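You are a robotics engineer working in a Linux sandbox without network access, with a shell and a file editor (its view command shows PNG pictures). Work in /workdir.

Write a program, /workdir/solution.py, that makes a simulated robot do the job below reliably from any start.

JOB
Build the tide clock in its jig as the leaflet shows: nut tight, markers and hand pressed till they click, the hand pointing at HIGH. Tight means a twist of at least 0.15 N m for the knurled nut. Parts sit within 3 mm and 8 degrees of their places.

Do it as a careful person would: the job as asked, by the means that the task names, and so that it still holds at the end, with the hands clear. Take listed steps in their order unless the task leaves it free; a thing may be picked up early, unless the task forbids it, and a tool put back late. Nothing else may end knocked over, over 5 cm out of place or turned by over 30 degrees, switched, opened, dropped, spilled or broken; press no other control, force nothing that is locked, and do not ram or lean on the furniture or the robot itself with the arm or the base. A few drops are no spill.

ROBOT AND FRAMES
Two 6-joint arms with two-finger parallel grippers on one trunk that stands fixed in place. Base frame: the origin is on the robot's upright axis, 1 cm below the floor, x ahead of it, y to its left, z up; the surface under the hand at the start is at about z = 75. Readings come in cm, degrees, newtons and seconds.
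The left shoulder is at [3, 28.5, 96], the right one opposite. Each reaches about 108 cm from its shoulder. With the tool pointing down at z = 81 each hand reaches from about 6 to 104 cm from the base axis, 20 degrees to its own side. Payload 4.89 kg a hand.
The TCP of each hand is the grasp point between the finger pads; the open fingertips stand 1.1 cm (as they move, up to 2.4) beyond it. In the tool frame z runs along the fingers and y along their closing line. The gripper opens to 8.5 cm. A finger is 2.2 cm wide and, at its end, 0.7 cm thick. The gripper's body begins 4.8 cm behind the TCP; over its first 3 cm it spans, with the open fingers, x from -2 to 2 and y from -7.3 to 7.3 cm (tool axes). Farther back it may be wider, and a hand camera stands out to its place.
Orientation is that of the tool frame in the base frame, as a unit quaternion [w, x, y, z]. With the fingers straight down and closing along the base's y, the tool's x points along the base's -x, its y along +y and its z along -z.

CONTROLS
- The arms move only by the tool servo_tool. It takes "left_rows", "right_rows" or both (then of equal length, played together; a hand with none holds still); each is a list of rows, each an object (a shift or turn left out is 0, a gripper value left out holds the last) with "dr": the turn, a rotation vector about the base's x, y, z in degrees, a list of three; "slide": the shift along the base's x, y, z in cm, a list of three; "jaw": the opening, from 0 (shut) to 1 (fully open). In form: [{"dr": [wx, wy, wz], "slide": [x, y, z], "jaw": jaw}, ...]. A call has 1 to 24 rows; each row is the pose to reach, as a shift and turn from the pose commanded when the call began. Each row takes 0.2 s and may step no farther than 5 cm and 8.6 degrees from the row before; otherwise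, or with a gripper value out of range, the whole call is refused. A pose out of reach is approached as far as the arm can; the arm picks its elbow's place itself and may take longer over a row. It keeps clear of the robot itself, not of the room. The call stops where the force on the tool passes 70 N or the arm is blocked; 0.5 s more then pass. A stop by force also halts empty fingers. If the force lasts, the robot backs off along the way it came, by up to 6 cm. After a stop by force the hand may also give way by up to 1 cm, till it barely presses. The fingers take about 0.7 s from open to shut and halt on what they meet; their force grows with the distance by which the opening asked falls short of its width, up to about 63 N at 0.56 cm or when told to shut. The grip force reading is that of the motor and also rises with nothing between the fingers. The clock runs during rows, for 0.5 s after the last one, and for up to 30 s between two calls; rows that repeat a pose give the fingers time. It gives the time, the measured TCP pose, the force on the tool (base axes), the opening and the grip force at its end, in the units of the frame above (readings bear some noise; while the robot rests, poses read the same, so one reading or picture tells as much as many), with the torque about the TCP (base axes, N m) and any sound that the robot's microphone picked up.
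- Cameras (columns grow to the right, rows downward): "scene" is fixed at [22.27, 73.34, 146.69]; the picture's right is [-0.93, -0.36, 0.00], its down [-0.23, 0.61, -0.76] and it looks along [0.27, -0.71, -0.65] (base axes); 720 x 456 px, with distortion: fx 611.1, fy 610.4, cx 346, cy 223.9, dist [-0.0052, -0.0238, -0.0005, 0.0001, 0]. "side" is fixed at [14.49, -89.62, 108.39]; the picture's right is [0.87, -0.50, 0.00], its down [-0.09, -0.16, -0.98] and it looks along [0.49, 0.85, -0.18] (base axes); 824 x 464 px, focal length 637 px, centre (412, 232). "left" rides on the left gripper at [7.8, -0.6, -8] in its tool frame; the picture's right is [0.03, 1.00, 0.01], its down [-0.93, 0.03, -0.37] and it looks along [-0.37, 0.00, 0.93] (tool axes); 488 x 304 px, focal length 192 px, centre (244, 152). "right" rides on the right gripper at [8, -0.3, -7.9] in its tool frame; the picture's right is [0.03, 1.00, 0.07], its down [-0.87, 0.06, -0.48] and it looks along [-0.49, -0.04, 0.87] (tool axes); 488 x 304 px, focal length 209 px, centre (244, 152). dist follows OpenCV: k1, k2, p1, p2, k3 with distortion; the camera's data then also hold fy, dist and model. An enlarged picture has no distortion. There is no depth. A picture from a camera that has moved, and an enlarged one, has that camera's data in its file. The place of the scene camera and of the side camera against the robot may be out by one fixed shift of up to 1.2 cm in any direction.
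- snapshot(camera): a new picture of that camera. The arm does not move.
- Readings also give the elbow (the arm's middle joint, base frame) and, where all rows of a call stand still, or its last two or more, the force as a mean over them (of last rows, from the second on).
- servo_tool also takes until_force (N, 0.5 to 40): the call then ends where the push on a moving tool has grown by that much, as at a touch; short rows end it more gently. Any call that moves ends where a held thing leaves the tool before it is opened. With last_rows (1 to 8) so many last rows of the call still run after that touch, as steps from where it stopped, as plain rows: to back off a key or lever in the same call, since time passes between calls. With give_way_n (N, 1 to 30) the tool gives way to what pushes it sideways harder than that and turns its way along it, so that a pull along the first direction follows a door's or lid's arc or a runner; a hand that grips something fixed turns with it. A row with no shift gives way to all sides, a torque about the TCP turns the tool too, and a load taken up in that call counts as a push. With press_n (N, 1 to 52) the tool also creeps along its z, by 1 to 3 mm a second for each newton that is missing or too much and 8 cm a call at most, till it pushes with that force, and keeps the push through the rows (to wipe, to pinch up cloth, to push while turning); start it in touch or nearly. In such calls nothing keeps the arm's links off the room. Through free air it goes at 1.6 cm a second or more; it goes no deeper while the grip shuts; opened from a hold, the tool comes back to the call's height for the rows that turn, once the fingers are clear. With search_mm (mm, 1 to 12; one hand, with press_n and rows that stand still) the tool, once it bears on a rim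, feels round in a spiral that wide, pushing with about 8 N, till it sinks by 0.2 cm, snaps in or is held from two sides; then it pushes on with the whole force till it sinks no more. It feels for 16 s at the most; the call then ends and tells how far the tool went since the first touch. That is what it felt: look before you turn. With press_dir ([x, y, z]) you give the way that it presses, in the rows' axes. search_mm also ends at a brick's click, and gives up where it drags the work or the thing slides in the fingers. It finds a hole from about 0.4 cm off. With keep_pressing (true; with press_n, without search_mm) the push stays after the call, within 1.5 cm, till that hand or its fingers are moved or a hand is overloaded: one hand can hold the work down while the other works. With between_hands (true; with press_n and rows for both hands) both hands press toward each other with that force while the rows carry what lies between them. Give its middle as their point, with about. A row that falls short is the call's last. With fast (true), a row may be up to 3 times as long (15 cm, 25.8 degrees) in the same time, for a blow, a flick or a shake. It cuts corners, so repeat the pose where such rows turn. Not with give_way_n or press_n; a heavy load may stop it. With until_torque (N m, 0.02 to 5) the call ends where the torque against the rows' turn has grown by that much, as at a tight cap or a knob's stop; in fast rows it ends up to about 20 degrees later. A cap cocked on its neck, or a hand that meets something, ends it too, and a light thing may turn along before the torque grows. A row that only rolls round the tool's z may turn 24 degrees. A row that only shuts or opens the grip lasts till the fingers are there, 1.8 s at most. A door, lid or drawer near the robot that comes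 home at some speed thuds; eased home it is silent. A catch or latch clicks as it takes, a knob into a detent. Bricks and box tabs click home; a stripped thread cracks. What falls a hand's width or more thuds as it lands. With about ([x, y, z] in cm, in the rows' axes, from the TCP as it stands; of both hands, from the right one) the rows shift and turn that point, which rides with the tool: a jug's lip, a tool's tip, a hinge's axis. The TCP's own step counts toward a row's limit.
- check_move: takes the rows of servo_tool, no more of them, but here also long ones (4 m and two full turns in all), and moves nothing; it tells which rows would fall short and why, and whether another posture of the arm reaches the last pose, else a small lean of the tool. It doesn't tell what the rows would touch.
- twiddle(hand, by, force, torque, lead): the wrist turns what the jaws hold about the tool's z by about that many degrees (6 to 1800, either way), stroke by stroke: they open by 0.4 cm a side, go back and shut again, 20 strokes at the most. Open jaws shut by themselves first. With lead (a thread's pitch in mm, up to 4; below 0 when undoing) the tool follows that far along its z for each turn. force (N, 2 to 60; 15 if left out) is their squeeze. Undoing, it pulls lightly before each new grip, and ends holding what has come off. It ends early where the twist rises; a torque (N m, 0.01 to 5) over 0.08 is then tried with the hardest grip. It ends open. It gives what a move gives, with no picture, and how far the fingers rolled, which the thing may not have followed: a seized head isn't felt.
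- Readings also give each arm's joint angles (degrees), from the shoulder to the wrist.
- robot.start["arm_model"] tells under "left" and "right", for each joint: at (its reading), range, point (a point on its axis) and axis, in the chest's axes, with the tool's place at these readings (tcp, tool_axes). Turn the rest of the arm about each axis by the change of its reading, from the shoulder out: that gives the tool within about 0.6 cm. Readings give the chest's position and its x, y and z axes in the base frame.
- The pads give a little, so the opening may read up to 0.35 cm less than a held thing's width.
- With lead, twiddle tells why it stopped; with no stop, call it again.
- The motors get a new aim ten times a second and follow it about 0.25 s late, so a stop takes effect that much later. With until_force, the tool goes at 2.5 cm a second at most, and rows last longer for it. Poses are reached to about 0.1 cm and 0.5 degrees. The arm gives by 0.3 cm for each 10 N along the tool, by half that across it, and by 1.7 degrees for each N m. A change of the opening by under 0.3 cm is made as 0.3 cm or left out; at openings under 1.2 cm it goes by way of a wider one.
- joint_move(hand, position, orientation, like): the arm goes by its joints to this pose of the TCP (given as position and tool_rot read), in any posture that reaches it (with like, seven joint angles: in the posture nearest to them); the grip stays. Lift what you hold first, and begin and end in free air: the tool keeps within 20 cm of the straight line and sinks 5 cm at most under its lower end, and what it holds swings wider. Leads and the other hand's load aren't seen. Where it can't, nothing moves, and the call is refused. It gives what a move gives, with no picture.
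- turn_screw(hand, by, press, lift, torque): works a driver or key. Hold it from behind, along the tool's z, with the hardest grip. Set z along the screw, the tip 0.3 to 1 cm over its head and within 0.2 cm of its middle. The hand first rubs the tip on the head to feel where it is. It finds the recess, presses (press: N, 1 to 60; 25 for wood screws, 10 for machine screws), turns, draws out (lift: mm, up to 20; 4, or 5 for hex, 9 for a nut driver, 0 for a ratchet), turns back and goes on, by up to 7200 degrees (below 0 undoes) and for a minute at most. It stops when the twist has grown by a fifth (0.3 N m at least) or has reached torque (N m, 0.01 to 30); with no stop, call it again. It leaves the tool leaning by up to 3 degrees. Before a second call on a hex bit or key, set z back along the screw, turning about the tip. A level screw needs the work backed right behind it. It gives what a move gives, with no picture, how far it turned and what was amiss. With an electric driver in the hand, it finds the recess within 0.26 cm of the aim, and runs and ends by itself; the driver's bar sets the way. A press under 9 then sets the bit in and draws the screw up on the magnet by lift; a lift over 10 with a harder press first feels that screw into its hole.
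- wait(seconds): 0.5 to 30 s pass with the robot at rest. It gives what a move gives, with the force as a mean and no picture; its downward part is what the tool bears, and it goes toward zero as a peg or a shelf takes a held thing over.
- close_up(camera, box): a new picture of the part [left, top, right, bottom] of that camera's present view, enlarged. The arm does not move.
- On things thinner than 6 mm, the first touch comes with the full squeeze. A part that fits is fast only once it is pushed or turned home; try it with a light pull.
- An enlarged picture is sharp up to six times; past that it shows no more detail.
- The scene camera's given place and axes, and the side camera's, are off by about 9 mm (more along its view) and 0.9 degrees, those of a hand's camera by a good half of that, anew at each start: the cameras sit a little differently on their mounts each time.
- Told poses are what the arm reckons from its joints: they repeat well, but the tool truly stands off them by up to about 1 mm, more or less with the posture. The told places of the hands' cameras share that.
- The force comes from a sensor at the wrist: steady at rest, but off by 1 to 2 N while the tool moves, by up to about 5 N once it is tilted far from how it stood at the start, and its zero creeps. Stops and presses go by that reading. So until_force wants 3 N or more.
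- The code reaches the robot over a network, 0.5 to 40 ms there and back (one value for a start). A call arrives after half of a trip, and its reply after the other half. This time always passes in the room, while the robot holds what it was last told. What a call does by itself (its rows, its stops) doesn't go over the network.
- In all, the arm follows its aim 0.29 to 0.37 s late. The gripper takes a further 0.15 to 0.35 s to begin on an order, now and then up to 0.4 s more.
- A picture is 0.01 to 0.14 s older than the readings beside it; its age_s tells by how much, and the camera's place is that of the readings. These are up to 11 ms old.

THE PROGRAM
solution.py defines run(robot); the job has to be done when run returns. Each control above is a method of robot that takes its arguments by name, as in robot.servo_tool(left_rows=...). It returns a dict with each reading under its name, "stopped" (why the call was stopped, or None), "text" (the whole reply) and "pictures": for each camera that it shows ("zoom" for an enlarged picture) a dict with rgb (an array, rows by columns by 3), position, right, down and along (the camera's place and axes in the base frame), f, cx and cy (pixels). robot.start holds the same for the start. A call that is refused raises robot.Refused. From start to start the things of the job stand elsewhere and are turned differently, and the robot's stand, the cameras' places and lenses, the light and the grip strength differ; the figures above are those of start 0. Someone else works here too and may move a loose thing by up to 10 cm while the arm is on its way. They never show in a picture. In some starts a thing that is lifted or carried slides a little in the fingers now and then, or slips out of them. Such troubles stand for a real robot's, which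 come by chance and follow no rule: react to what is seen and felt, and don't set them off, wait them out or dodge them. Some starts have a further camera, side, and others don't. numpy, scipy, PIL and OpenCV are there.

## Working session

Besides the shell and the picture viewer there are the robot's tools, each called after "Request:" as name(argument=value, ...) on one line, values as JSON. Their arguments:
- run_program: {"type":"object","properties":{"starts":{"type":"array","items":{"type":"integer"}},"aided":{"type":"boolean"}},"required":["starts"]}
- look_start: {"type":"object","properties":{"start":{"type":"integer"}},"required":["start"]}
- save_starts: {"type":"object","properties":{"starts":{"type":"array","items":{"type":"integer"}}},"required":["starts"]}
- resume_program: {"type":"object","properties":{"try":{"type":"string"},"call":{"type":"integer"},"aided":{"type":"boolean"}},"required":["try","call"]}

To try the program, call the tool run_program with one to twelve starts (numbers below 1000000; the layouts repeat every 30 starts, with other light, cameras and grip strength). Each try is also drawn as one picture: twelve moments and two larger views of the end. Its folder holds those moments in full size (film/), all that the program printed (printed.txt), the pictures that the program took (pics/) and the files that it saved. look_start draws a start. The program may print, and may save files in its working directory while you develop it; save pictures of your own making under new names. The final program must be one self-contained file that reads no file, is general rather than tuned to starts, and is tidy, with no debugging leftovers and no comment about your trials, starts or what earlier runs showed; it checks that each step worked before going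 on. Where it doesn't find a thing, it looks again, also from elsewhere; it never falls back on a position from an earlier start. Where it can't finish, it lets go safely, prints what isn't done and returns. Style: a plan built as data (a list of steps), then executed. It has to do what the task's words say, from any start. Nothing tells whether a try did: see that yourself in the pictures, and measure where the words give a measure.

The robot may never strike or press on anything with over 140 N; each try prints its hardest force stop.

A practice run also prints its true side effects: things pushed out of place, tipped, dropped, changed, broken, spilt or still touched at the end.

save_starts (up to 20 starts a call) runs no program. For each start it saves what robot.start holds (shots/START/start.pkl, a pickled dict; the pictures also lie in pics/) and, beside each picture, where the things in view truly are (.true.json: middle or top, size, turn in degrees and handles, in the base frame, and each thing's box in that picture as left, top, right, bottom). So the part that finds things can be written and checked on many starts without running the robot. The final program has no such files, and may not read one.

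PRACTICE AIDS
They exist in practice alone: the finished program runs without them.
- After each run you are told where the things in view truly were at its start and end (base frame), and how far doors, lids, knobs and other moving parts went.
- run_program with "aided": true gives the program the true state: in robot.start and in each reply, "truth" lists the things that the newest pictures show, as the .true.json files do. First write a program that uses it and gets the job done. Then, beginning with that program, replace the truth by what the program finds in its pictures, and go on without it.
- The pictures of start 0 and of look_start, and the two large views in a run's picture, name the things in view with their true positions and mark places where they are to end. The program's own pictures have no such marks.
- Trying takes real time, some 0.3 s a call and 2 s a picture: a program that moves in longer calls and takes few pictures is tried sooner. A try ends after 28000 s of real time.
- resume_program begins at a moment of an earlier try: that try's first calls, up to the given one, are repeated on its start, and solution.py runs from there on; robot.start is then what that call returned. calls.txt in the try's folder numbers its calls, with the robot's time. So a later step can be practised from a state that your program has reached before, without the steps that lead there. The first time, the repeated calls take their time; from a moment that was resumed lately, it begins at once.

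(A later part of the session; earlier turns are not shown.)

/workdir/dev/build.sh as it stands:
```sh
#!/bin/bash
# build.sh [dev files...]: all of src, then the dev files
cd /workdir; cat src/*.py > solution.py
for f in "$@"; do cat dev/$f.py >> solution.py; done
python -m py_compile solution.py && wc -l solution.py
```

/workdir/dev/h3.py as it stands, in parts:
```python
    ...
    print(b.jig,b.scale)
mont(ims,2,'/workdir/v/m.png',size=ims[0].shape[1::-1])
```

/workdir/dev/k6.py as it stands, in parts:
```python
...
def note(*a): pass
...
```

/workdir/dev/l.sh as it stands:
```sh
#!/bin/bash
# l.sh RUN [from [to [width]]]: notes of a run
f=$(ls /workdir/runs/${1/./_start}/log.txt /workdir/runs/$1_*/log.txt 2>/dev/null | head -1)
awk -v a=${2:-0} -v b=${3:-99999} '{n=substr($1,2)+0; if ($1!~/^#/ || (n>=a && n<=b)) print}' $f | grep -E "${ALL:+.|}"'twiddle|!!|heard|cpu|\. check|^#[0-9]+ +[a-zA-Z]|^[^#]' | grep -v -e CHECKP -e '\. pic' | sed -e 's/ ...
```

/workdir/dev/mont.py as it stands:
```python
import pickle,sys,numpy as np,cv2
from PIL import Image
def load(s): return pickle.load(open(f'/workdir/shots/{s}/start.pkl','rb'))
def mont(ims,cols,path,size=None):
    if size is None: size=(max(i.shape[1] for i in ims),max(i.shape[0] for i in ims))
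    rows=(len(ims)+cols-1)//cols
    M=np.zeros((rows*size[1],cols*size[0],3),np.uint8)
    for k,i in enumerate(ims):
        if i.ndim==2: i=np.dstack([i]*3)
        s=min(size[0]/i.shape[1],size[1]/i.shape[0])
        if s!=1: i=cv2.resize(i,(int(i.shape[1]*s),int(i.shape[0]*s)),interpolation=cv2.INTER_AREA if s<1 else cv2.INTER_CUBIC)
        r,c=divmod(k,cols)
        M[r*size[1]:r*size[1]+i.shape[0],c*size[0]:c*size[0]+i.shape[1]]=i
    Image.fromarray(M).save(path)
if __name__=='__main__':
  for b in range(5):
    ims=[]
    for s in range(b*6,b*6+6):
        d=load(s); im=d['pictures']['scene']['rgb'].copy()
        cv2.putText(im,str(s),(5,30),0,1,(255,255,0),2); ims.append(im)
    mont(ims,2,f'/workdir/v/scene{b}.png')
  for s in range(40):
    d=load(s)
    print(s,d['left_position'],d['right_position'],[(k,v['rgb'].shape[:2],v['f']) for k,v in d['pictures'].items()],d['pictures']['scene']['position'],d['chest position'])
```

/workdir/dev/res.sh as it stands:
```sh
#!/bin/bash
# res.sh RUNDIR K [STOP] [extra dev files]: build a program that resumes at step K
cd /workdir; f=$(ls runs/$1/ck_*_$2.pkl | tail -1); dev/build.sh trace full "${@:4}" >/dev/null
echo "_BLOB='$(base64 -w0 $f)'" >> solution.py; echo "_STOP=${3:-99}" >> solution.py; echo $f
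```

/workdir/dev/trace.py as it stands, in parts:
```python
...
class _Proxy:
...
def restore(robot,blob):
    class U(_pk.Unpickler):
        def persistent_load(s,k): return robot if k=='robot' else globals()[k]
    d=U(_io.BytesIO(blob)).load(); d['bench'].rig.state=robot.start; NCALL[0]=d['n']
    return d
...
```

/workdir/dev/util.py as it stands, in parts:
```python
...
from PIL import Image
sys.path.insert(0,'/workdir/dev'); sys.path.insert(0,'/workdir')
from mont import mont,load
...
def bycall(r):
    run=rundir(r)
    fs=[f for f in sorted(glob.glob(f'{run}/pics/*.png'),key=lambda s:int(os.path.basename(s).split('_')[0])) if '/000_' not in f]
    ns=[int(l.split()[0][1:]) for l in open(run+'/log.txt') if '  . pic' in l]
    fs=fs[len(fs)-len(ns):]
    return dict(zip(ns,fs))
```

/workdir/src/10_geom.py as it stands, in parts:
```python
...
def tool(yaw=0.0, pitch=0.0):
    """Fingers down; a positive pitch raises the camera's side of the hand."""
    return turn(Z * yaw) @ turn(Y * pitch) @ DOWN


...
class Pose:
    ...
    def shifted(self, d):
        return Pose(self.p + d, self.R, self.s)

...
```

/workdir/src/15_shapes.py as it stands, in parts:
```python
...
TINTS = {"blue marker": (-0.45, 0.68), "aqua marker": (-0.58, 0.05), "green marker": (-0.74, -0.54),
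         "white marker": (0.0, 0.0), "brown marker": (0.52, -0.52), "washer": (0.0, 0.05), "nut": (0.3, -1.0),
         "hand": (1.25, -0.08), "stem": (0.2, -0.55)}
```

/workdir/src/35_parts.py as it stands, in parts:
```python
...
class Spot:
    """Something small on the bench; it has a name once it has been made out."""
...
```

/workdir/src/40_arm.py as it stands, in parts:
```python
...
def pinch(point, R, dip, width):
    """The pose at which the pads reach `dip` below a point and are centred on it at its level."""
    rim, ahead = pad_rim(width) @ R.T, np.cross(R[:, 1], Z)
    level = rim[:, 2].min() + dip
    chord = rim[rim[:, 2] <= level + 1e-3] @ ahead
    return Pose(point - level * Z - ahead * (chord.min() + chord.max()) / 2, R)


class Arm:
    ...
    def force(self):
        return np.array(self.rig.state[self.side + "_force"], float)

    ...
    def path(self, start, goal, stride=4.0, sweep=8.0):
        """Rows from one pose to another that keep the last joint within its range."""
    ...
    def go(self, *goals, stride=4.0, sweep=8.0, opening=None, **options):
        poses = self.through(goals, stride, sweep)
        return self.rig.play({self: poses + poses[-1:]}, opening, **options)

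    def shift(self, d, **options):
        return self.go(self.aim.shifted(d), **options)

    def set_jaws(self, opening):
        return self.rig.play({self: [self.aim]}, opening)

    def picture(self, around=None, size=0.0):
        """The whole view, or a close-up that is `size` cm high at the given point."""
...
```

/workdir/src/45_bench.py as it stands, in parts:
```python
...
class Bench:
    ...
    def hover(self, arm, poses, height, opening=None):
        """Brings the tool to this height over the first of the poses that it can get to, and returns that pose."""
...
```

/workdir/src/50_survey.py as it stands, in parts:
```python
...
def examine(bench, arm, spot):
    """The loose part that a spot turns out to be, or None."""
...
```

Request:
run_program(starts=[67,64,69,70])

```text
start 67: the program ran to its end; ended at 425 s after 326 calls; force stops 1, the hardest at 70 N; side effects: none; picture: runs/030_start67/film.png
truly, at the start (base frame, cm): clock movement middle [39.1, 25.0, 76.1], turned 143.0 degrees; tide dial middle [58.6, 32.5, 78.4], turned -82.0 degrees; dial washer middle [49.2, -8.7, 75.1], turned -8.0 degrees; sea glass marker middle [60.9, -16.2, 75.4], turned 132.0 degrees; sea glass marker middle [61.5, -20.9, 75.4], turned -4.0 degrees; sea glass marker middle [70.8, -26.7, 74.3], turned 137.0 degrees; sea glass marker middle [59.7, -6.9, 75.4], turned -10.0 degrees; sea glass marker middle [56.7, -21.5, 75.4], turned 138.0 degrees; sea glass marker middle [72.2, 5.5, 74.4], turned 47.0 degrees; sea glass marker middle [54.9, -7.6, 75.4], turned 70.0 degrees; sea glass marker middle [73.6, -12.2, 74.4], turned 176.0 degrees; sea glass marker middle [60.3, -11.6, 75.4], turned 79.0 degrees; sea glass marker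 middle [68.9, -11.6, 74.4], turned 64.0 degrees; sea glass marker middle [56.1, -16.8, 75.4], turned -51.0 degrees; sea glass marker middle [55.5, -12.2, 75.4], turned 1.0 degrees; knurled nut middle [48.0, -12.0, 74.4], turned 48.0 degrees
truly, at the end (base frame, cm): clock movement middle [59.8, 10.6, 77.3], turned -86.0 degrees; tide dial middle [58.5, 10.5, 77.1], turned -86.0 degrees; dial washer middle [58.5, 10.6, 77.8], turned -14.0 degrees; sea glass marker middle [60.9, -16.2, 75.4], turned 132.0 degrees; sea glass marker middle [61.5, -20.9, 75.4], turned -4.0 degrees; sea glass marker middle [70.8, -26.7, 74.3], turned 137.0 degrees; sea glass marker middle [59.7, -6.9, 75.4], turned -10.0 degrees; sea glass marker middle [56.7, -21.5, 75.4], turned 138.0 degrees; sea glass marker middle [72.2, 5.5, 74.4], turned 47.0 degrees; sea glass marker middle [54.9, -7.6, 75.4], turned 70.0 degrees; sea glass marker middle [73.6, -12.2, 74.4], turned 176.0 degrees; sea glass marker middle [60.3, -11.6, 75.4], turned 79.0 degrees; sea glass marker middle [68.9, -11.6, 74.4], turned 64.0 degrees; sea glass marker middle [56.1, -16.8, 75.4], turned -51.0 degrees; sea glass marker middle [55.5, -12.2, 75.4], turned 1.0 degrees; knurled nut middle [48.0, -12.0, 74.4], turned 48.0 degrees
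set the movement into the jig: dropped
set the movement into the jig: the movement was not gripped
put the washer on: dropped
put the washer on: the washer was not gripped
put the washer on: the washer was not gripped
put the washer on: the washer was not gripped
put the washer on: the washer was not gripped
put the washer on: the washer was not gripped
put the washer on: the washer was not gripped
ersist
    raise Setback("could not " + step.title)
<run_path>.Setback: could not put the washer on

start 64: the program ran to its end; ended at 423 s after 316 calls; force stops 0; side effects: none; picture: runs/030_start64/film.png
truly, at the start (base frame, cm): clock movement middle [46.4, -4.8, 76.6], turned -8.0 degrees; tide dial middle [60.8, 15.0, 79.1], turned -41.0 degrees; dial washer middle [56.0, -22.7, 75.7], turned 17.0 degrees; sea glass marker middle [68.8, -32.0, 75.9], turned 138.0 degrees; sea glass marker middle [70.8, -22.5, 75.9], turned -167.0 degrees; sea glass marker middle [84.4, -28.2, 75.0], turned -42.0 degrees; sea glass marker middle [62.1, -43.4, 75.0], turned 36.0 degrees; sea glass marker middle [62.1, -25.0, 75.9], turned 42.0 degrees; sea glass marker middle [67.6, -27.8, 75.9], turned -10.0 degrees; sea glass marker middle [66.5, -23.7, 75.9], turned 158.0 degrees; sea glass marker middle [72.0, -26.6, 75.9], turned 77.0 degrees; sea glass marker middle [65.5, -12.0, 75.0], turned -83.0 degrees; sea glass marker middle [61.0, -20.8, 75.9], turned 165.0 degrees; sea glass marker middle [58.3, -32.3, 75.4], turned 48.0 degrees; sea glass marker middle [69.6, -18.3, 75.9], turned 152.0 degrees; knurled nut middle [47.6, -24.1, 74.6], turned 17.0 degrees
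truly, at the end (base frame, cm): clock movement middle [61.9, -0.3, 77.7], turned -87.0 degrees; tide dial middle [60.8, -0.4, 77.5], turned -87.0 degrees; dial washer middle [57.8, -15.8, 74.3], turned 32.0 degrees; sea glass marker middle [68.8, -32.0, 75.9], turned 138.0 degrees; sea glass marker middle [70.8, -22.5, 75.9], turned -167.0 degrees; sea glass marker middle [84.4, -28.2, 75.0], turned -42.0 degrees; sea glass marker middle [62.1, -43.4, 75.0], turned 36.0 degrees; sea glass marker middle [62.1, -25.0, 75.9], turned 42.0 degrees; sea glass marker middle [67.6, -27.8, 75.9], turned -10.0 degrees; sea glass marker middle [66.5, -23.7, 75.9], turned 158.0 degrees; sea glass marker middle [72.0, -26.6, 75.9], turned 77.0 degrees; sea glass marker middle [65.5, -12.0, 75.0], turned -83.0 degrees; sea glass marker middle [61.0, -20.8, 75.9], turned 165.0 degrees; sea glass marker middle [59.0, -31.6, 75.4], turned 45.0 degrees; sea glass marker middle [69.6, -18.3, 75.9], turned 152.0 degrees; knurled nut middle [47.6, -24.1, 74.6], turned 17.0 degrees
set the movement into the jig: dropped
put the washer on: dropped
put the washer on: the washer was not gripped
put the washer on: the washer was not gripped
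put the washer on: the washer was not gripped
put the washer on: the washer was not gripped
put the washer on: the washer was not gripped
put the washer on: the washer was not gripped
ersist
    raise Setback("could not " + step.title)
<run_path>.Setback: could not put the washer on

start 69: the program ran to its end; ended at 2280 s after 1711 calls; force stops 0; side effects: none; picture: runs/030_start69/film.png
truly, at the start (base frame, cm): clock movement middle [37.7, 16.9, 75.6], turned -130.0 degrees; tide dial middle [57.7, 18.2, 78.1], turned 21.0 degrees; dial washer middle [46.6, -14.3, 74.6], turned 174.0 degrees; sea glass marker middle [50.2, -20.2, 74.9], turned -10.0 degrees; sea glass marker middle [48.5, -24.4, 74.9], turned -135.0 degrees; sea glass marker middle [51.9, -39.5, 74.0], turned -71.0 degrees; sea glass marker middle [61.6, -34.9, 74.0], turned 101.0 degrees; sea glass marker middle [69.5, -30.4, 74.0], turned -96.0 degrees; sea glass marker middle [51.8, -16.1, 74.9], turned -72.0 degrees; sea glass marker middle [54.5, -21.9, 74.9], turned -131.0 degrees; sea glass marker middle [58.8, -23.6, 74.9], turned -174.0 degrees; sea glass marker middle [52.9, -26.1, 74.9], turned -60.0 degrees; sea glass marker middle [56.1, -17.8, 74.9], turned -127.0 degrees; sea glass marker middle [60.5, -19.5, 74.9], turned 82.0 degrees; sea glass marker middle [66.0, -38.1, 73.9], turned -108.0 degrees; knurled nut middle [44.1, -23.7, 74.0], turned -90.0 degrees
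truly, at the end (base frame, cm): clock movement middle [55.7, 1.0, 76.8], turned -95.0 degrees; tide dial middle [54.6, 1.0, 76.6], turned -95.0 degrees; dial washer middle [53.6, -0.7, 77.3], turned -177.0 degrees; sea glass marker middle [50.2, -20.2, 74.9], turned -10.0 degrees; sea glass marker middle [48.5, -24.4, 74.9], turned -135.0 degrees; sea glass marker middle [51.9, -39.5, 74.0], turned -71.0 degrees; sea glass marker middle [61.6, -34.9, 74.0], turned 101.0 degrees; sea glass marker middle [69.5, -30.4, 74.0], turned -96.0 degrees; sea glass marker middle [51.8, -16.1, 74.9], turned -72.0 degrees; sea glass marker middle [54.5, -21.9, 74.9], turned -131.0 degrees; sea glass marker middle [58.8, -23.6, 74.9], turned -174.0 degrees; sea glass marker middle [52.9, -26.1, 74.9], turned -60.0 degrees; sea glass marker middle [56.1, -17.8, 74.9], turned -127.0 degrees; sea glass marker middle [60.5, -19.5, 74.9], turned 82.0 degrees; sea glass marker middle [66.0, -38.1, 73.9], turned -108.0 degrees; knurled nut middle [44.1, -23.7, 74.0], turned -90.0 degrees
set the movement into the jig: dropped
put the washer on: dropped
put the washer on: no washer was found
put the washer on: no washer was found
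put the washer on: no washer was found
put the washer on: no washer was found
put the washer on: no washer was found
put the washer on: no washer was found
ersist
    raise Setback("could not " + step.title)
<run_path>.Setback: could not put the washer on

start 70: the program ran to its end; ended at 343 s after 287 calls; force stops 0; side effects: none; picture: runs/030_start70/film.png
truly, at the start (base frame, cm): clock movement middle [47.0, 24.9, 76.5], turned -167.0 degrees; tide dial middle [65.1, 28.1, 79.0], turned -172.0 degrees; dial washer middle [49.7, -12.0, 75.6], turned -150.0 degrees; sea glass marker middle [56.7, -19.4, 75.9], turned 69.0 degrees; sea glass marker middle [55.0, -10.6, 75.9], turned 70.0 degrees; sea glass marker middle [57.7, -34.5, 74.9], turned -179.0 degrees; sea glass marker middle [49.9, -31.0, 74.9], turned -39.0 degrees; sea glass marker middle [60.5, -14.1, 75.9], turned -114.0 degrees; sea glass marker middle [61.3, -18.5, 75.9], turned -148.0 degrees; sea glass marker middle [64.2, -8.8, 75.9], turned -93.0 degrees; sea glass marker middle [79.2, -21.3, 74.9], turned 110.0 degrees; sea glass marker middle [59.6, -9.7, 75.9], turned -22.0 degrees; sea glass marker middle [73.4, -20.7, 74.9], turned 71.0 degrees; sea glass marker middle [55.9, -15.0, 75.9], turned 168.0 degrees; sea glass marker middle [73.6, -25.2, 74.9], turned 158.0 degrees; knurled nut middle [52.4, -17.1, 74.9], turned -156.0 degrees
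truly, at the end (base frame, cm): clock movement middle [50.1, 18.1, 75.7], turned 86.0 degrees; tide dial middle [65.1, 28.1, 79.0], turned -172.0 degrees; dial washer middle [49.7, -12.0, 75.6], turned -150.0 degrees; sea glass marker middle [56.7, -19.4, 75.9], turned 69.0 degrees; sea glass marker middle [55.0, -10.6, 75.9], turned 70.0 degrees; sea glass marker middle [57.7, -34.5, 74.9], turned -179.0 degrees; sea glass marker middle [49.9, -31.0, 74.9], turned -39.0 degrees; sea glass marker middle [60.5, -14.1, 75.9], turned -114.0 degrees; sea glass marker middle [61.3, -18.5, 75.9], turned -148.0 degrees; sea glass marker middle [64.2, -8.8, 75.9], turned -93.0 degrees; sea glass marker middle [79.2, -21.3, 74.9], turned 110.0 degrees; sea glass marker middle [59.6, -9.7, 75.9], turned -22.0 degrees; sea glass marker middle [73.4, -20.7, 74.9], turned 71.0 degrees; sea glass marker middle [55.9, -15.0, 75.9], turned 168.0 degrees; sea glass marker middle [73.6, -25.2, 74.9], turned 158.0 degrees; knurled nut middle [52.4, -17.1, 74.9], turned -156.0 degrees
set the movement into the jig: dropped
set the movement into the jig: no clear way for the left arm
set the movement into the jig: no clear way for the left arm
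set the movement into the jig: no clear way for the left arm
set the movement into the jig: no clear way for the left arm
set the movement into the jig: no clear way for the left arm
set the movement into the jig: no clear way for the left arm
aise Setback("could not " + step.title)
<run_path>.Setback: could not set the movement into the jig
```

```bash
cd /workdir; for r in 67 64; do echo == $r; dev/l.sh 030.$r 47 290 | grep -v -e '!! \.' -e 'stands marker' -e squeeze | cut -c1-170 | awk '/STEP lay the dial/{s=1} /STEP put the washer/{s=0} !s' | head -48; done; echo == 70; dev/l.sh 030.70 47 130 | cut -c1-200 | head -30
```

```text
== 67
#47 leaflet reads 1.000 ['blue', 'aqua', 'aqua', 'white', 'aqua', 'aqua', 'brown', 'green', 'green', 'white', 'green', 'green'] [{'white', 'brown', 'blue'}, {'white', 'aq
#47 STEP set the movement into the jig
#56 movement <[39.88 25.98 73.33] yaw-127.2 tilt0.0> 0.828
#59 SLIDE movement 0.373
#59 take movement <[39.88 25.98 73.7 ] yaw-127.2 tilt0.0> left <[39.88 25.98 76.52] yaw142.8 tilt180.0> 19.461 7.001 True
#62 gripped 5.960 5.946
#66 DROPPED movement 0.636 <[52.27 15.6 87.34] yaw-130.8 tilt179.8>
#66 SETBACK set the movement into the jig Setback('dropped') fit_movement bring _hover2
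#78 movement <[55.89 14.81 75.27] yaw-12.1 tilt0.0> 0.668
#81 take movement <[55.89 14.81 75.27] yaw-12.1 tilt0.0> left <[55.89 14.81 78.06] yaw167.9 tilt180.0> 17.018 6.912 True
#82 stands movement [-0.01 0.1 0. ] 0.516
#84 gripped 4.840 5.946
#84 SETBACK set the movement into the jig Setback('the movement was not gripped') fit_movement bring fetch take take
#95 movement <[56.56 18.53 74.07] yaw8.1 tilt0.0> 0.249
#104 movement <[56.42 15.58 75.1 ] yaw-6.3 tilt0.0> 0.639
#107 take movement <[56.42 15.58 75.1 ] yaw-6.3 tilt0.0> left <[56.42 15.58 77.9 ] yaw83.7 tilt180.0> 19.882 6.988 True
#108 stands movement [-0.04 -0.04 0. ] 0.663
#110 gripped 5.960 5.946
#113 bring movement <[58.37 10.43 77.51] yaw94.2 tilt179.9>
#114 regauge movement [-0.06 0.07 -0.04] 1.021 0.676
#119 felt [0. 0. 0.] [-0.03 -0.01 0. ] 0.392 -0.130 [-1.1 -0.4 11. ]
#125 felt [0.22 0. 0. ] [ 0.11 -0.06 0. ] 0.313 -0.130 [-1.3 -0.7 11.9]
#131 felt [0.11 0.19 0. ] [ 0.1 -0.04 0. ] 0.282 -0.130 [ 0. 0.5 10.7]
#140 movement sits <[ 0.08 0.05 -0.13] yaw0.2 tilt0.9> 0.844
#227 STEP put the washer on
#230 take washer <[49.25 -8.71 74.93] yaw0.0 tilt0.0> right <[49.25 -8.71 77.14] yaw-150.0 tilt180.0> 8.169 3.252 True
#231 stands washer [ 0.09 -0.02 0. ] 0.690
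#233 gripped 2.210 2.152
#237 DROPPED washer 0.974 <[58.49 10.45 84.17] yaw-146.0 tilt179.8>
#237 SETBACK put the washer on Setback('dropped') fit_washer set_in bring _hover2
#245 made out washer <[58.49 10.56 77.85] yaw-0.0 tilt0.0> 0.885 [0. 0.05]
#248 take washer <[58.49 10.56 77.85] yaw-0.0 tilt0.0> right <[58.49 10.56 80.06] yaw-150.0 tilt180.0> 20.132 3.252 True
#249 stands washer [ 0. -0.02 0. ] 0.817
#251 gripped 1.680 2.152
#251 SETBACK put the washer on Setback('the washer was not gripped') fit_washer set_in bring fetch take take
#259 made out washer <[58.5 10.58 77.8 ] yaw-0.0 tilt0.0> 0.856 [0. 0.05]
#262 take washer <[58.5 10.58 77.8 ] yaw-0.0 tilt0.0> right <[58.5 10.58 80.03] yaw-120.0 tilt180.0> 21.270 3.252 True
#263 stands washer [-0.01 -0.02 0. ] 0.841
#265 gripped 1.680 2.152
#265 SETBACK put the washer on Setback('the washer was not gripped') fit_washer set_in bring fetch take take
#273 made out washer <[58.53 10.51 77.82] yaw-0.0 tilt0.0> 0.885 [0. 0.05]
#276 take washer <[58.53 10.51 77.82] yaw-0.0 tilt0.0> right <[58.53 10.51 80.03] yaw180.0 tilt180.0> 21.324 3.252 True
#277 stands washer [-0.01 0. 0. ] 0.881
#279 gripped 1.630 2.152
#279 SETBACK put the washer on Setback('the washer was not gripped') fit_washer set_in bring fetch take take
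#287 made out washer <[58.51 10.6 77.77] yaw0.0 tilt0.0> 0.781 [0. 0.05]
#290 take washer <[58.51 10.6 77.77] yaw0.0 tilt0.0> right <[58.51 10.6 80.03] yaw-90.0 tilt180.0> 21.873 3.252 True
 File "solution.py", line 2364, in run
== 64
#47 leaflet reads 1.000 ['blue', 'aqua', 'aqua', 'white', 'aqua', 'aqua', 'brown', 'green', 'green', 'white', 'green', 'green'] [{'white', 'blue', 'brown'}, {'white', 'aq
#47 STEP set the movement into the jig
#56 movement <[46.33 -6.04 74.01] yaw82.7 tilt0.0> 0.833
#59 take movement <[46.33 -6.04 74.01] yaw82.7 tilt0.0> left <[46.33 -6.04 76.73] yaw172.7 tilt180.0> 19.852 6.564 True
#60 stands movement [0.07 0.04 0. ] 0.817
#62 gripped 5.480 5.471
#66 DROPPED movement 0.695 <[58.06 -1.46 87.74] yaw107.8 tilt180.0>
#66 SETBACK set the movement into the jig Setback('dropped') fit_movement bring _hover2
#75 movement <[32.82 2.62 74.75] yaw94.2 tilt0.0> 0.202
#81 movement <[32.68 5.51 74.96] yaw92.8 tilt0.0> 0.189
#87 movement <[32.76 -0.49 73.02] yaw-172.9 tilt0.0> 0.157
#96 movement <[ 56.59 -22.67 73.79] yaw16.4 tilt0.0> 0.296
#108 movement <[57.17 -0.29 75.89] yaw20.2 tilt0.0> 0.797
#111 SLIDE movement 0.331
#111 take movement <[57.17 -0.29 76.22] yaw20.2 tilt0.0> left <[57.17 -0.29 78.93] yaw110.2 tilt180.0> 24.048 6.515 True
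#114 gripped 5.440 5.471
#117 bring movement <[60.69 -0.37 77.94] yaw93.3 tilt179.9>
#118 regauge movement [0.15 0.01 0.12] 0.963 0.739
#124 felt [0. 0. 0.] [-0.04 0.06 0. ] 0.229 -0.250 [ 0.2 1.2 11.2]
#133 movement sits <[-0.02 0.04 -0.01] yaw0.2 tilt1.1> 0.844
#216 STEP put the washer on
#219 take washer <[ 55.98 -22.71 75.57] yaw0.0 tilt0.0> right <[ 55.98 -22.71 77.77] yaw180.0 tilt180.0> 8.419 3.076 True
#220 stands washer [0.11 0.04 0. ] 0.870
#222 gripped 2.040 1.976
#226 DROPPED washer 0.364 <[ 57.6 -15.3 82.22] yaw-173.1 tilt179.8>
#226 SETBACK put the washer on Setback('dropped') fit_washer set_in bring _hover2
#234 made out washer <[ 57.81 -15.9 74.3 ] yaw0.0 tilt0.0> 0.798 [0.03 0.02]
#237 take washer <[ 57.81 -15.9 74.3 ] yaw0.0 tilt0.0> right <[ 57.81 -15.9 76.5 ] yaw135.0 tilt180.0> 19.945 3.076 True
#238 stands washer [0.01 0.03 0. ] 0.809
#240 gripped 1.260 1.976
#240 SETBACK put the washer on Setback('the washer was not gripped') fit_washer set_in bring fetch take take
#248 made out washer <[ 57.81 -15.92 74.27] yaw0.0 tilt0.0> 0.748 [0.03 0.02]
#251 take washer <[ 57.81 -15.92 74.27] yaw0.0 tilt0.0> right <[ 57.81 -15.92 76.47] yaw-90.0 tilt180.0> 21.125 3.076 True
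#252 stands washer [ 0. -0.02 0. ] 0.843
#255 gripped 1.440 1.976
#255 SETBACK put the washer on Setback('the washer was not gripped') fit_washer set_in bring fetch take take
#263 made out washer <[ 57.83 -15.94 74.28] yaw0.0 tilt0.0> 0.736 [0.03 0.02]
#266 take washer <[ 57.83 -15.94 74.28] yaw0.0 tilt0.0> right <[ 57.83 -15.94 76.48] yaw-120.0 tilt180.0> 21.627 3.076 True
#267 stands washer [-0.02 0.04 0. ] 0.809
#269 gripped 1.180 1.976
#269 SETBACK put the washer on Setback('the washer was not gripped') fit_washer set_in bring fetch take take
#277 made out washer <[ 57.82 -15.94 74.29] yaw0.0 tilt0.0> 0.839 [0.03 0.02]
#280 take washer <[ 57.82 -15.94 74.29] yaw0.0 tilt0.0> right <[ 57.82 -15.94 76.49] yaw165.0 tilt180.0> 21.736 3.076 True
#281 stands washer [-0. 0.04 0. ] 0.870
#283 gripped 1.520 1.976
#283 SETBACK put the washer on Setback('the washer was not gripped') fit_washer set_in bring fetch take take
 File "solution.py", line 2364, in run
 persist(b,step)
== 70
#47 leaflet reads 1.000 ['blue', 'aqua', 'aqua', 'white', 'aqua', 'aqua', 'brown', 'green', 'green', 'white', 'green', 'green'] [{'brown', 'white', 'blue'}, {'white', 'aq
#47 STEP set the movement into the jig
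#56 movement <[46.67 26.05 73.89] yaw-76.8 tilt0.0> 0.870
#59 take movement <[46.67 26.05 73.89] yaw-76.8 tilt0.0> left <[46.67 26.05 76.65] yaw103.2 tilt180.0> 19.985 6.793 True
#60 stands movement [ 0.02 -0.02 0. ] 0.794
#62 gripped 5.730 5.722
#66 DROPPED movement 0.403 <[50.09 21.45 83.96] yaw120.7 tilt179.8>
#66 SETBACK set the movement into the jig Setback('dropped') fit_movement bring _hover2
#77 movement <[48.83 18.72 74.09] yaw-3.2 tilt0.0> 0.313
#83 movement <[32.96 16.92 74.62] yaw177.0 tilt0.0> 0.136
#89 movement <[32.64 10.25 72.81] yaw179.7 tilt0.0> 0.115
#104 SETBACK set the movement into the jig NoWay('no clear way for the left arm') fit_movement bring fetch find_movement from_two_sides look _hover2 hover
#113 movement <[48.97 18.73 74.07] yaw-92.1 tilt0.0> 0.263
#119 movement <[32.94 16.14 74.62] yaw177.0 tilt0.0> 0.144
#125 movement <[32.7 11.37 73.97] yaw87.3 tilt0.0> 0.132
 File "solution.py", line 2364, in run
 persist(b,step)
 ~~~~~~~^^^^^^^^
 File "solution.py", line 2276, in persist
 raise Setback("could not " + step.title)
<run_path>.Setback: could not set the movement into the jig
```

```bash
cd /workdir; ALL=1 dev/l.sh 030.64 237 258 | cut -c1-170; grep -E "^ *(239|240|253|254|255)\b" runs/030_start64/calls.txt | cut -c1-300; python - <<'E'
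import sys;sys.path.insert(0,'/workdir/dev')
from util import *
ims=[]
for r,ns in(('030.70',(71,74,77)),('030.67',(75,82,104)),('030.64',(108,234,238)),('030.69',range(226,248))):
    B=bycall(r)
    for n in [n for n in ns if n in B][:3]:
        im=np.array(Image.open(B[n]).convert('RGB'))[::-1,::-1].copy();cv2.putText(im,f'{r} {n}',(3,18),0,.6,(255,255,0),2);ims.append(im)
mont(ims,3,'/workdir/v/m.png',size=(466,290))
E
dev/l.sh 030.69 215 300 | cut -c1-150 | grep -v 'stands marker' | head -20
```

```text
#237 . t304.0 R[ 57.82 -15.85 79.47] F[-0.3 0.4 0.5] T[-0.06 -0.03 0. ] w3.11 g0.1 
#237 take washer <[ 57.81 -15.9 74.3 ] yaw0.0 tilt0.0> right <[ 57.81 -15.9 76.5 ] yaw135.0 tilt180.0> 19.945 3.076 True
#238 stands washer [0.01 0.03 0. ] 0.809
#239 . t307.3 {'until_force': 4} R[ 57.82 -15.93 76.57] F[ 0. -0.2 0.7] T[0.02 0. 0.01] w3.11 g0.0 
#240 . t309.0 R[ 57.83 -15.9 76.82] F[-2.6 -0.6 7.7] T[-0.08 -0.01 -0.01] w1.26 g0.4 
#240 gripped 1.260 1.976
#240 SETBACK put the washer on Setback('the washer was not gripped') fit_washer set_in bring fetch take take
#241 . t310.3 R[ 57.82 -15.9 76.82] F[-0.3 0.4 0.5] T[-0.06 -0.06 0.01] w1.85 g0.1 
#242 . t312.2 R[ 57.83 -15.92 80.52] F[-0.3 0.8 0.1] T[-0.1 -0.03 0. ] w1.85 g0.0 
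#244 . t314.2 R[ 59.29 -17.79 85.19] F[-1.1 -0.3 -0.7] T[ 0.04 -0.13 -0.01] w8.51 g0.1 
#247 . t318.4 R[ 58.69 -13.67 85.14] F[ 0.7 0.3 -0.9] T[-0.03 0.09 -0.02] w8.51 g0.0 
#248 made out washer <[ 57.81 -15.92 74.27] yaw0.0 tilt0.0> 0.748 [0.03 0.02]
#251 . t321.7 R[ 57.76 -15.88 79.5 ] F[-0.5 0.2 0. ] T[-0.01 -0.05 0. ] w3.07 g0.1 
#251 take washer <[ 57.81 -15.92 74.27] yaw0.0 tilt0.0> right <[ 57.81 -15.92 76.47] yaw-90.0 tilt180.0> 21.125 3.076 True
#252 stands washer [ 0. -0.02 0. ] 0.843
#253 . t325.3 {'until_force': 4} R[ 57.83 -15.9 76.56] F[0.1 0.3 1.2] T[-0.04 0.01 0. ] w3.07 g0.0 {'stopped': 'stopped in row 14 (right hand): FORCE'}
#254 . t326.3 R[ 57.83 -15.9 76.65] F[0.6 0.7 0. ] T[-0.09 0.1 0. ] w3.07 g0.0 
#255 . t327.6 R[ 57.81 -15.9 76.82] F[-1.1 -0.4 4.2] T[ 0.02 -0.04 -0.01] w1.44 g0.1 
#255 gripped 1.440 1.976
#255 SETBACK put the washer on Setback('the washer was not gripped') fit_washer set_in bring fetch take take
#256 . t329.3 R[ 57.8 -15.9 76.82] F[-0.5 -0.3 -0.5] T[ 0.04 -0.06 -0.01] w2.07 g0.1 
#257 . t331.1 R[ 57.77 -15.9 80.67] F[-0.4 -0.3 -0.6] T[ 0.04 -0.04 -0.01] w2.07 g0.1 
 File "solution.py", line 2364, in run
 persist(b,step)
 ~~~~~~~^^^^^^^^
 File "solution.py", line 2276, in persist
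 raise Setback("could not " + step.title)
<run_path>.Setback: could not put the washer on
239 307.3 s servo_tool
240 309.0 s servo_tool
253 325.3 s servo_tool
254 326.3 s servo_tool
255 327.6 s servo_tool
#228 made out nut <[70.56 39.96 74.07] axis83 tilt90.0> 0.379 [0.03 0.04]
#240 made out marker <[ 61.59 -34.76 73.97] axis-79 tilt90.0> 0.978 [0. 0.02]
#249 made out marker <[ 61.58 -34.76 73.99] axis-79 tilt90.0> 0.899 [0. 0.02]
#269 made out nut <[62.01 40.98 73.55] axis85 tilt86.3> 0.449 [0.03 0.04]
#275 made out nut <[ 68.17 -26.81 73.96] axis-152 tilt102.0> 0.217 [ 0.01 -0. ]
#284 made out nut <[51.06 -5.11 78.17] axis-168 tilt90.0> 0.273 [-0.01 -0.01]
#290 made out nut <[54.57 -6.21 77.47] axis-143 tilt99.4> 0.259 [-0.01 -0. ]
#296 made out marker <[ 61.59 -34.77 73.95] axis-79 tilt90.0> 0.916 [0. 0.02]
 File "solution.py", line 2364, in run
 persist(b,step)
 ~~~~~~~^^^^^^^^
 File "solution.py", line 2276, in persist
 raise Setback("could not " + step.title)
<run_path>.Setback: could not put the washer on
```

View /workdir/v/m.png

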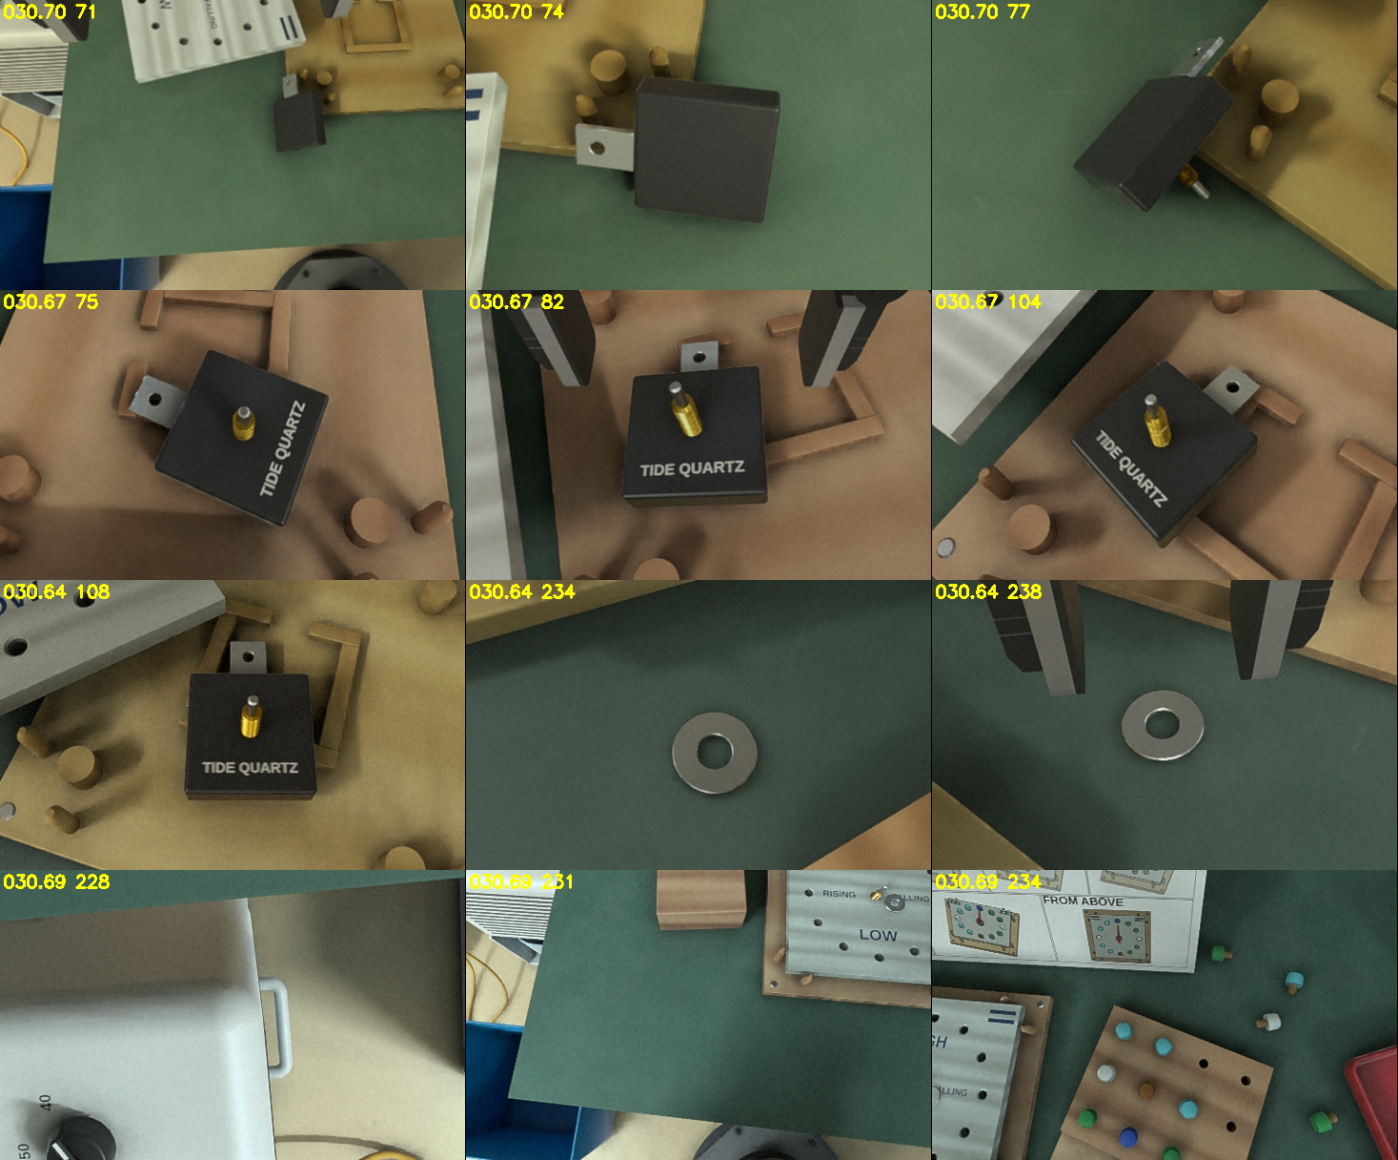

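```bash
cd /workdir/dev && cat > x2.py <<'E'

def run(robot):
    robot=_Proxy(robot)
    import base64;d=restore(robot,base64.b64decode(_BLOB));b=d['bench'];arm=b.right;arm.aim=arm.pose;b.left.aim=b.left.pose
    p=np.array([57.81,-15.9,74.3]);W=1.976
    for pitch,load,mode in((0,0.15,'step'),(0,0.4,'one'),(0,0.4,'step'),(0,0.9,'one'),(0,0.9,'shut'),(25,0.4,'step'),(25,0.9,'one')):
        part=examine(b,arm,Spot(p+0.1*Z,np.array(TINTS['washer']),9.0,'washer'))
        p=part.pose.p
        pose=pinch(p,tool(135,pitch),0,W+0.9)
        b.hover(arm,[pose],2.0,W+0.9)
        arm.go(pose.shifted(-0.5*Z),stride=0.25,until_force=4)
        arm.shift(-load*Z)
        note('TRY',pitch,load,mode)
        for w in {'one':[W-0.5],'step':[W+0.5,W+0.15,W-0.2],'shut':[0]}[mode]: arm.set_jaws(w)
        arm.shift((load+0.1)*Z,stride=0.2)
        arm.shift(0.8*Z,stride=0.3)
        arm.picture(p,6)
        note('RESULT',pitch,load,mode,arm.opening)
        arm.shift(-0.75*Z,stride=0.3)
        arm.set_jaws(W+1);arm.shift(4*Z)
E
./res.sh 030_start64 3 99 x2
```

```text
runs/030_start64/ck_216_3.pkl
```

Request:
resume_program(try="030_start64", call=237)

```text
start 64: the program ran to its end; ended at 476 s after 125 calls; force stops 0; side effects: none; picture: runs/031_start64/film.png
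truly, at the start (base frame, cm): clock movement middle [46.4, -4.8, 76.6], turned -8.0 degrees; tide dial middle [60.8, 15.0, 79.1], turned -41.0 degrees; dial washer middle [56.0, -22.7, 75.7], turned 17.0 degrees; sea glass marker middle [68.8, -32.0, 75.9], turned 138.0 degrees; sea glass marker middle [70.8, -22.5, 75.9], turned -167.0 degrees; sea glass marker middle [84.4, -28.2, 75.0], turned -42.0 degrees; sea glass marker middle [62.1, -43.4, 75.0], turned 36.0 degrees; sea glass marker middle [62.1, -25.0, 75.9], turned 42.0 degrees; sea glass marker middle [67.6, -27.8, 75.9], turned -10.0 degrees; sea glass marker middle [66.5, -23.7, 75.9], turned 158.0 degrees; sea glass marker middle [72.0, -26.6, 75.9], turned 77.0 degrees; sea glass marker middle [65.5, -12.0, 75.0], turned -83.0 degrees; sea glass marker middle [61.0, -20.8, 75.9], turned 165.0 degrees; sea glass marker middle [58.3, -32.3, 75.4], turned 48.0 degrees; sea glass marker middle [69.6, -18.3, 75.9], turned 152.0 degrees; knurled nut middle [47.6, -24.1, 74.6], turned 17.0 degrees
truly, at the end (base frame, cm): clock movement middle [61.9, -0.3, 77.7], turned -87.0 degrees; tide dial middle [60.8, -0.4, 77.5], turned -87.0 degrees; dial washer middle [57.8, -16.0, 74.3], turned 33.0 degrees; sea glass marker middle [68.8, -32.0, 75.9], turned 138.0 degrees; sea glass marker middle [70.8, -22.5, 75.9], turned -167.0 degrees; sea glass marker middle [84.4, -28.2, 75.0], turned -42.0 degrees; sea glass marker middle [62.1, -43.4, 75.0], turned 36.0 degrees; sea glass marker middle [62.1, -25.0, 75.9], turned 42.0 degrees; sea glass marker middle [67.6, -27.8, 75.9], turned -10.0 degrees; sea glass marker middle [66.5, -23.7, 75.9], turned 158.0 degrees; sea glass marker middle [72.0,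 -26.6, 75.9], turned 77.0 degrees; sea glass marker middle [65.5, -12.0, 75.0], turned -83.0 degrees; sea glass marker middle [61.0, -20.8, 75.9], turned 165.0 degrees; sea glass marker middle [59.0, -31.6, 75.4], turned 45.0 degrees; sea glass marker middle [69.6, -18.3, 75.9], turned 152.0 degrees; knurled nut middle [47.6, -24.1, 74.6], turned 17.0 degrees
```

```bash
cd /workdir; ALL=1 dev/l.sh 031 | awk '/until_force/{s=1} s{print} /RESULT/{s=0}' | sed -e 's/T\[[^]]*\]//' -e "s/{'until_force': 4}//" -e 's/\. t[0-9.]*//' | cut -c1-130
```

```text
#225   R[ 57.82 -15.96 76.55] F[0.4 0.1 0.5]  w2.85 g0.0 {'stopped': 'stopped in row 10 (right hand): FORCE'}
#226  R[ 57.82 -15.96 76.55] F[-0.3 0.5 3.1]  w2.85 g0.0 
#226 TRY 0 0.150 step
#227  R[ 57.82 -15.95 76.59] F[-0.9 0. 4.5]  w2.26 g0.1 
#228  R[ 57.85 -15.92 76.65] F[-2.3 -0.4 8.1]  w2.0 g0.4 
#229  R[ 57.89 -15.91 76.81] F[-1.3 -0.1 8.9]  w1.59 g0.1 
#230  R[ 57.88 -15.92 76.82] F[1.2 0.9 5.1]  w1.59 g0.1 
#231  R[ 57.83 -15.93 77.47] F[-0.2 -0.5 -0.1]  w1.89 g0.1 
#232 RESULT 0 0.150 step 1.890
#244   R[ 57.78 -15.88 76.56] F[0.3 0. 1.4]  w2.92 g0.0 {'stopped': 'stopped in row 11 (right hand): FORCE'}
#245  R[ 57.78 -15.87 76.55] F[-1.8 -1. 10.5]  w2.96 g1.3 
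#245 TRY 0 0.400 one
#246  R[ 57.84 -15.87 76.8 ] F[-2.2 -0.8 15. ]  w1.37 g0.6 
#247  R[ 57.84 -15.87 76.81] F[-0.7 0.2 5.4]  w1.37 g0.1 
#248  R[ 57.77 -15.86 77.42] F[ 0. -0.6 -0.1]  w1.37 g0.0 
#249 RESULT 0 0.400 one 1.370
#261   R[ 57.77 -15.94 76.58] F[-0.7 -0.2 1.1]  w2.89 g0.1 {'stopped': 'stopped in row 11 (right hand): FORCE'}
#262  R[ 57.78 -15.93 76.58] F[-2.4 -1.2 10.1]  w2.89 g1.0 
#262 TRY 0 0.400 step
#263  R[ 57.85 -15.88 76.6 ] F[-2. -0.2 9.8]  w2.52 g0.2 
#264  R[ 57.83 -15.92 76.65] F[-2.5 -1. 11.5]  w1.96 g1.6 
#265  R[ 57.84 -15.92 76.78] F[-3.6 -1.7 13.9]  w1.66 g2.0 
#266  R[ 57.84 -15.93 76.8 ] F[-0.5 0.1 2.1]  w1.66 g0.7 
#267  R[ 57.87 -15.94 77.5 ] F[-0.7 -0.4 -0.7]  w1.66 g0.1 
#268 RESULT 0 0.400 step 1.660
#280   R[ 57.81 -15.97 76.57] F[-0.4 0.3 0.8]  w2.89 g0.1 {'stopped': 'stopped in row 10 (right hand): FORCE'}
#281  R[ 57.83 -15.94 76.56] F[-5.9 -1.3 22.2]  w2.92 g3.9 
#281 TRY 0 0.900 one
#282  R[ 57.87 -15.95 76.81] F[-5.3 -2.3 25.8]  w1.26 g2.5 
#283  R[ 57.85 -15.98 76.82] F[0.7 0.6 4.2]  w1.18 g0.0 
#284  R[ 57.86 -15.97 77.43] F[-0.3 0.1 -0.1]  w1.48 g0.0 {'stopped': 'stopped in row 4 (right hand): the held thing left the tool
#285 RESULT 0 0.900 one 1.480
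#297   R[ 57.72 -15.96 76.58] F[-0.4 -0.1 1.1]  w2.85 g0.1 {'stopped': 'stopped in row 10 (right hand): FORCE'}
#298  R[ 57.76 -15.93 76.56] F[-5.2 -1. 22.1]  w2.92 g3.8 
#298 TRY 0 0.900 shut
#299  R[ 57.79 -15.97 76.8 ] F[-4.2 -1.4 25.3]  w0.0 g40.9 
#300  R[ 57.71 -16. 76.77] F[0.1 1. 2.5]  w0.0 g41.1 
#301  R[ 57.68 -16.03 77.48] F[-0.6 -0.3 -0.3]  w0.0 g0.0 {'stopped': 'stopped in row 4 (right hand): the held thing left the tool
#302 RESULT 0 0.900 shut 0.000
#314   R[ 57.76 -15.75 76.81] F[-1.6 0.5 1.7]  w2.85 g0.1 {'stopped': 'stopped in row 10 (right hand): FORCE'}
#315  R[ 57.75 -15.75 76.81] F[-0.8 0.1 10.5]  w2.85 g0.2 
#315 TRY 25 0.400 step
#316  R[ 57.72 -15.73 76.84] F[-2.6 0. 10.8]  w2.29 g0.5 
#317  R[ 57.71 -15.71 76.85] F[-3.4 -1.1 10.4]  w2.0 g0.6 
#318  R[ 57.66 -15.57 77.06] F[-0.9 0.5 1.7]  w1.78 g0.1 {'stopped': 'stopped in row 1 (right hand): the held thing left the tool'
#319  R[ 57.64 -15.61 77.5 ] F[-2. -0.3 0.1]  w1.78 g0.0 
#320  R[ 57.67 -15.58 78.32] F[-1.6 -0.4 -0.5]  w1.78 g0.1 
#321 RESULT 25 0.400 step 1.780
#333   R[ 57.74 -15.77 76.82] F[-1.3 -0.1 1.4]  w2.89 g0.1 {'stopped': 'stopped in row 10 (right hand): FORCE'}
#334  R[ 57.75 -15.75 76.81] F[-5.4 -2.7 21.8]  w2.92 g3.2 
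#334 TRY 25 0.900 one
#335  R[ 57.64 -15.63 77.01] F[-6.8 1.5 26.7]  w1.33 g0.8 
#336  R[ 57.69 -15.74 77.06] F[-1.5 1.8 3.5]  w1.29 g0.1 
#337  R[ 57.69 -15.84 77.58] F[-1.3 -0.7 0.3]  w1.59 g0.0 {'stopped': 'stopped in row 3 (right hand): the held thing left the tool
#338 RESULT 25 0.900 one 1.590
```

```bash
cd /workdir/dev && cat > x2.py <<'E'

def run(robot):
    robot=_Proxy(robot)
    import base64;d=restore(robot,base64.b64decode(_BLOB));b=d['bench'];arm=b.right;arm.aim=arm.pose;b.left.aim=b.left.pose
    p=np.array([57.81,-15.9,74.3]);W=1.976
    def st(): return f'z{arm.pose.p[2]:.2f} F{arm.force[2]:.1f} w{arm.opening} g{b.rig.state["right_grasp_force"]}'
    for pitch,load,w0,ws in((0,0.5,W+0.1,[]),(0,0.5,W,[]),(0,0.9,W-0.1,[]),(0,1.2,W-0.2,[]),(0,0.3,W+0.45,[W+0.1]),(0,0.3,W+0.35,[W]),(0,1.7,W+0.35,[W-0.1]),(0,1.7,W+0.35,[W-0.3]),(45,0.3,W+0.35,[W]),(45,1.2,W+0.35,[W-0.15]),(8,0.5,W+0.35,[W-0.05])):
        part=examine(b,arm,Spot(p+0.1*Z,np.array(TINTS['washer']),9.0,'washer'))
        p=part.pose.p
        pose=pinch(p,tool(135,pitch),0,W)
        b.hover(arm,[pose],2.0,w0);o=[st()]
        arm.go(pose.shifted(-0.5*Z),stride=0.25,until_force=4);o.append(st())
        arm.shift(-load*Z,stride=0.2);o.append(st())
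        for w in ws: arm.set_jaws(w);o.append(st())
        arm.shift((load+0.9)*Z,stride=0.15);o.append(st())
        arm.picture(p,6)
        note('RESULT',pitch,load,round(w0,2),ws,' | '.join(o),str(b.rig.state['stopped'])[-20:])
        arm.shift(-0.5*Z,stride=0.3)
        arm.set_jaws(W+1);arm.shift(4*Z)
E
./res.sh 030_start64 3 99 x2
```

```text
runs/030_start64/ck_216_3.pkl
```

Request:
resume_program(try="030_start64", call=237)

```text
start 64: the program ran to its end; ended at 540 s after 172 calls; force stops 1, the hardest at 70 N; side effects: none; picture: runs/032_start64/film.png
truly, at the start (base frame, cm): clock movement middle [46.4, -4.8, 76.6], turned -8.0 degrees; tide dial middle [60.8, 15.0, 79.1], turned -41.0 degrees; dial washer middle [56.0, -22.7, 75.7], turned 17.0 degrees; sea glass marker middle [68.8, -32.0, 75.9], turned 138.0 degrees; sea glass marker middle [70.8, -22.5, 75.9], turned -167.0 degrees; sea glass marker middle [84.4, -28.2, 75.0], turned -42.0 degrees; sea glass marker middle [62.1, -43.4, 75.0], turned 36.0 degrees; sea glass marker middle [62.1, -25.0, 75.9], turned 42.0 degrees; sea glass marker middle [67.6, -27.8, 75.9], turned -10.0 degrees; sea glass marker middle [66.5, -23.7, 75.9], turned 158.0 degrees; sea glass marker middle [72.0, -26.6, 75.9], turned 77.0 degrees; sea glass marker middle [65.5, -12.0, 75.0], turned -83.0 degrees; sea glass marker middle [61.0, -20.8, 75.9], turned 165.0 degrees; sea glass marker middle [58.3, -32.3, 75.4], turned 48.0 degrees; sea glass marker middle [69.6, -18.3, 75.9], turned 152.0 degrees; knurled nut middle [47.6, -24.1, 74.6], turned 17.0 degrees
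truly, at the end (base frame, cm): clock movement middle [61.9, -0.3, 77.7], turned -87.0 degrees; tide dial middle [60.8, -0.4, 77.5], turned -87.0 degrees; dial washer middle [58.2, -16.6, 74.3], turned 30.0 degrees; sea glass marker middle [68.8, -32.0, 75.9], turned 138.0 degrees; sea glass marker middle [70.8, -22.5, 75.9], turned -167.0 degrees; sea glass marker middle [84.4, -28.2, 75.0], turned -42.0 degrees; sea glass marker middle [62.1, -43.4, 75.0], turned 36.0 degrees; sea glass marker middle [62.1, -25.0, 75.9], turned 42.0 degrees; sea glass marker middle [67.6, -27.8, 75.9], turned -10.0 degrees; sea glass marker middle [66.5, -23.7, 75.9], turned 158.0 degrees; sea glass marker middle [72.0, -26.6, 75.9], turned 77.0 degrees; sea glass marker middle [65.5, -12.0, 75.0], turned -83.0 degrees; sea glass marker middle [61.0, -20.8, 75.9], turned 165.0 degrees; sea glass marker middle [59.0, -31.6, 75.4], turned 45.0 degrees; sea glass marker middle [69.6, -18.3, 75.9], turned 152.0 degrees; knurled nut middle [47.6, -24.1, 74.6], turned 17.0 degrees
```

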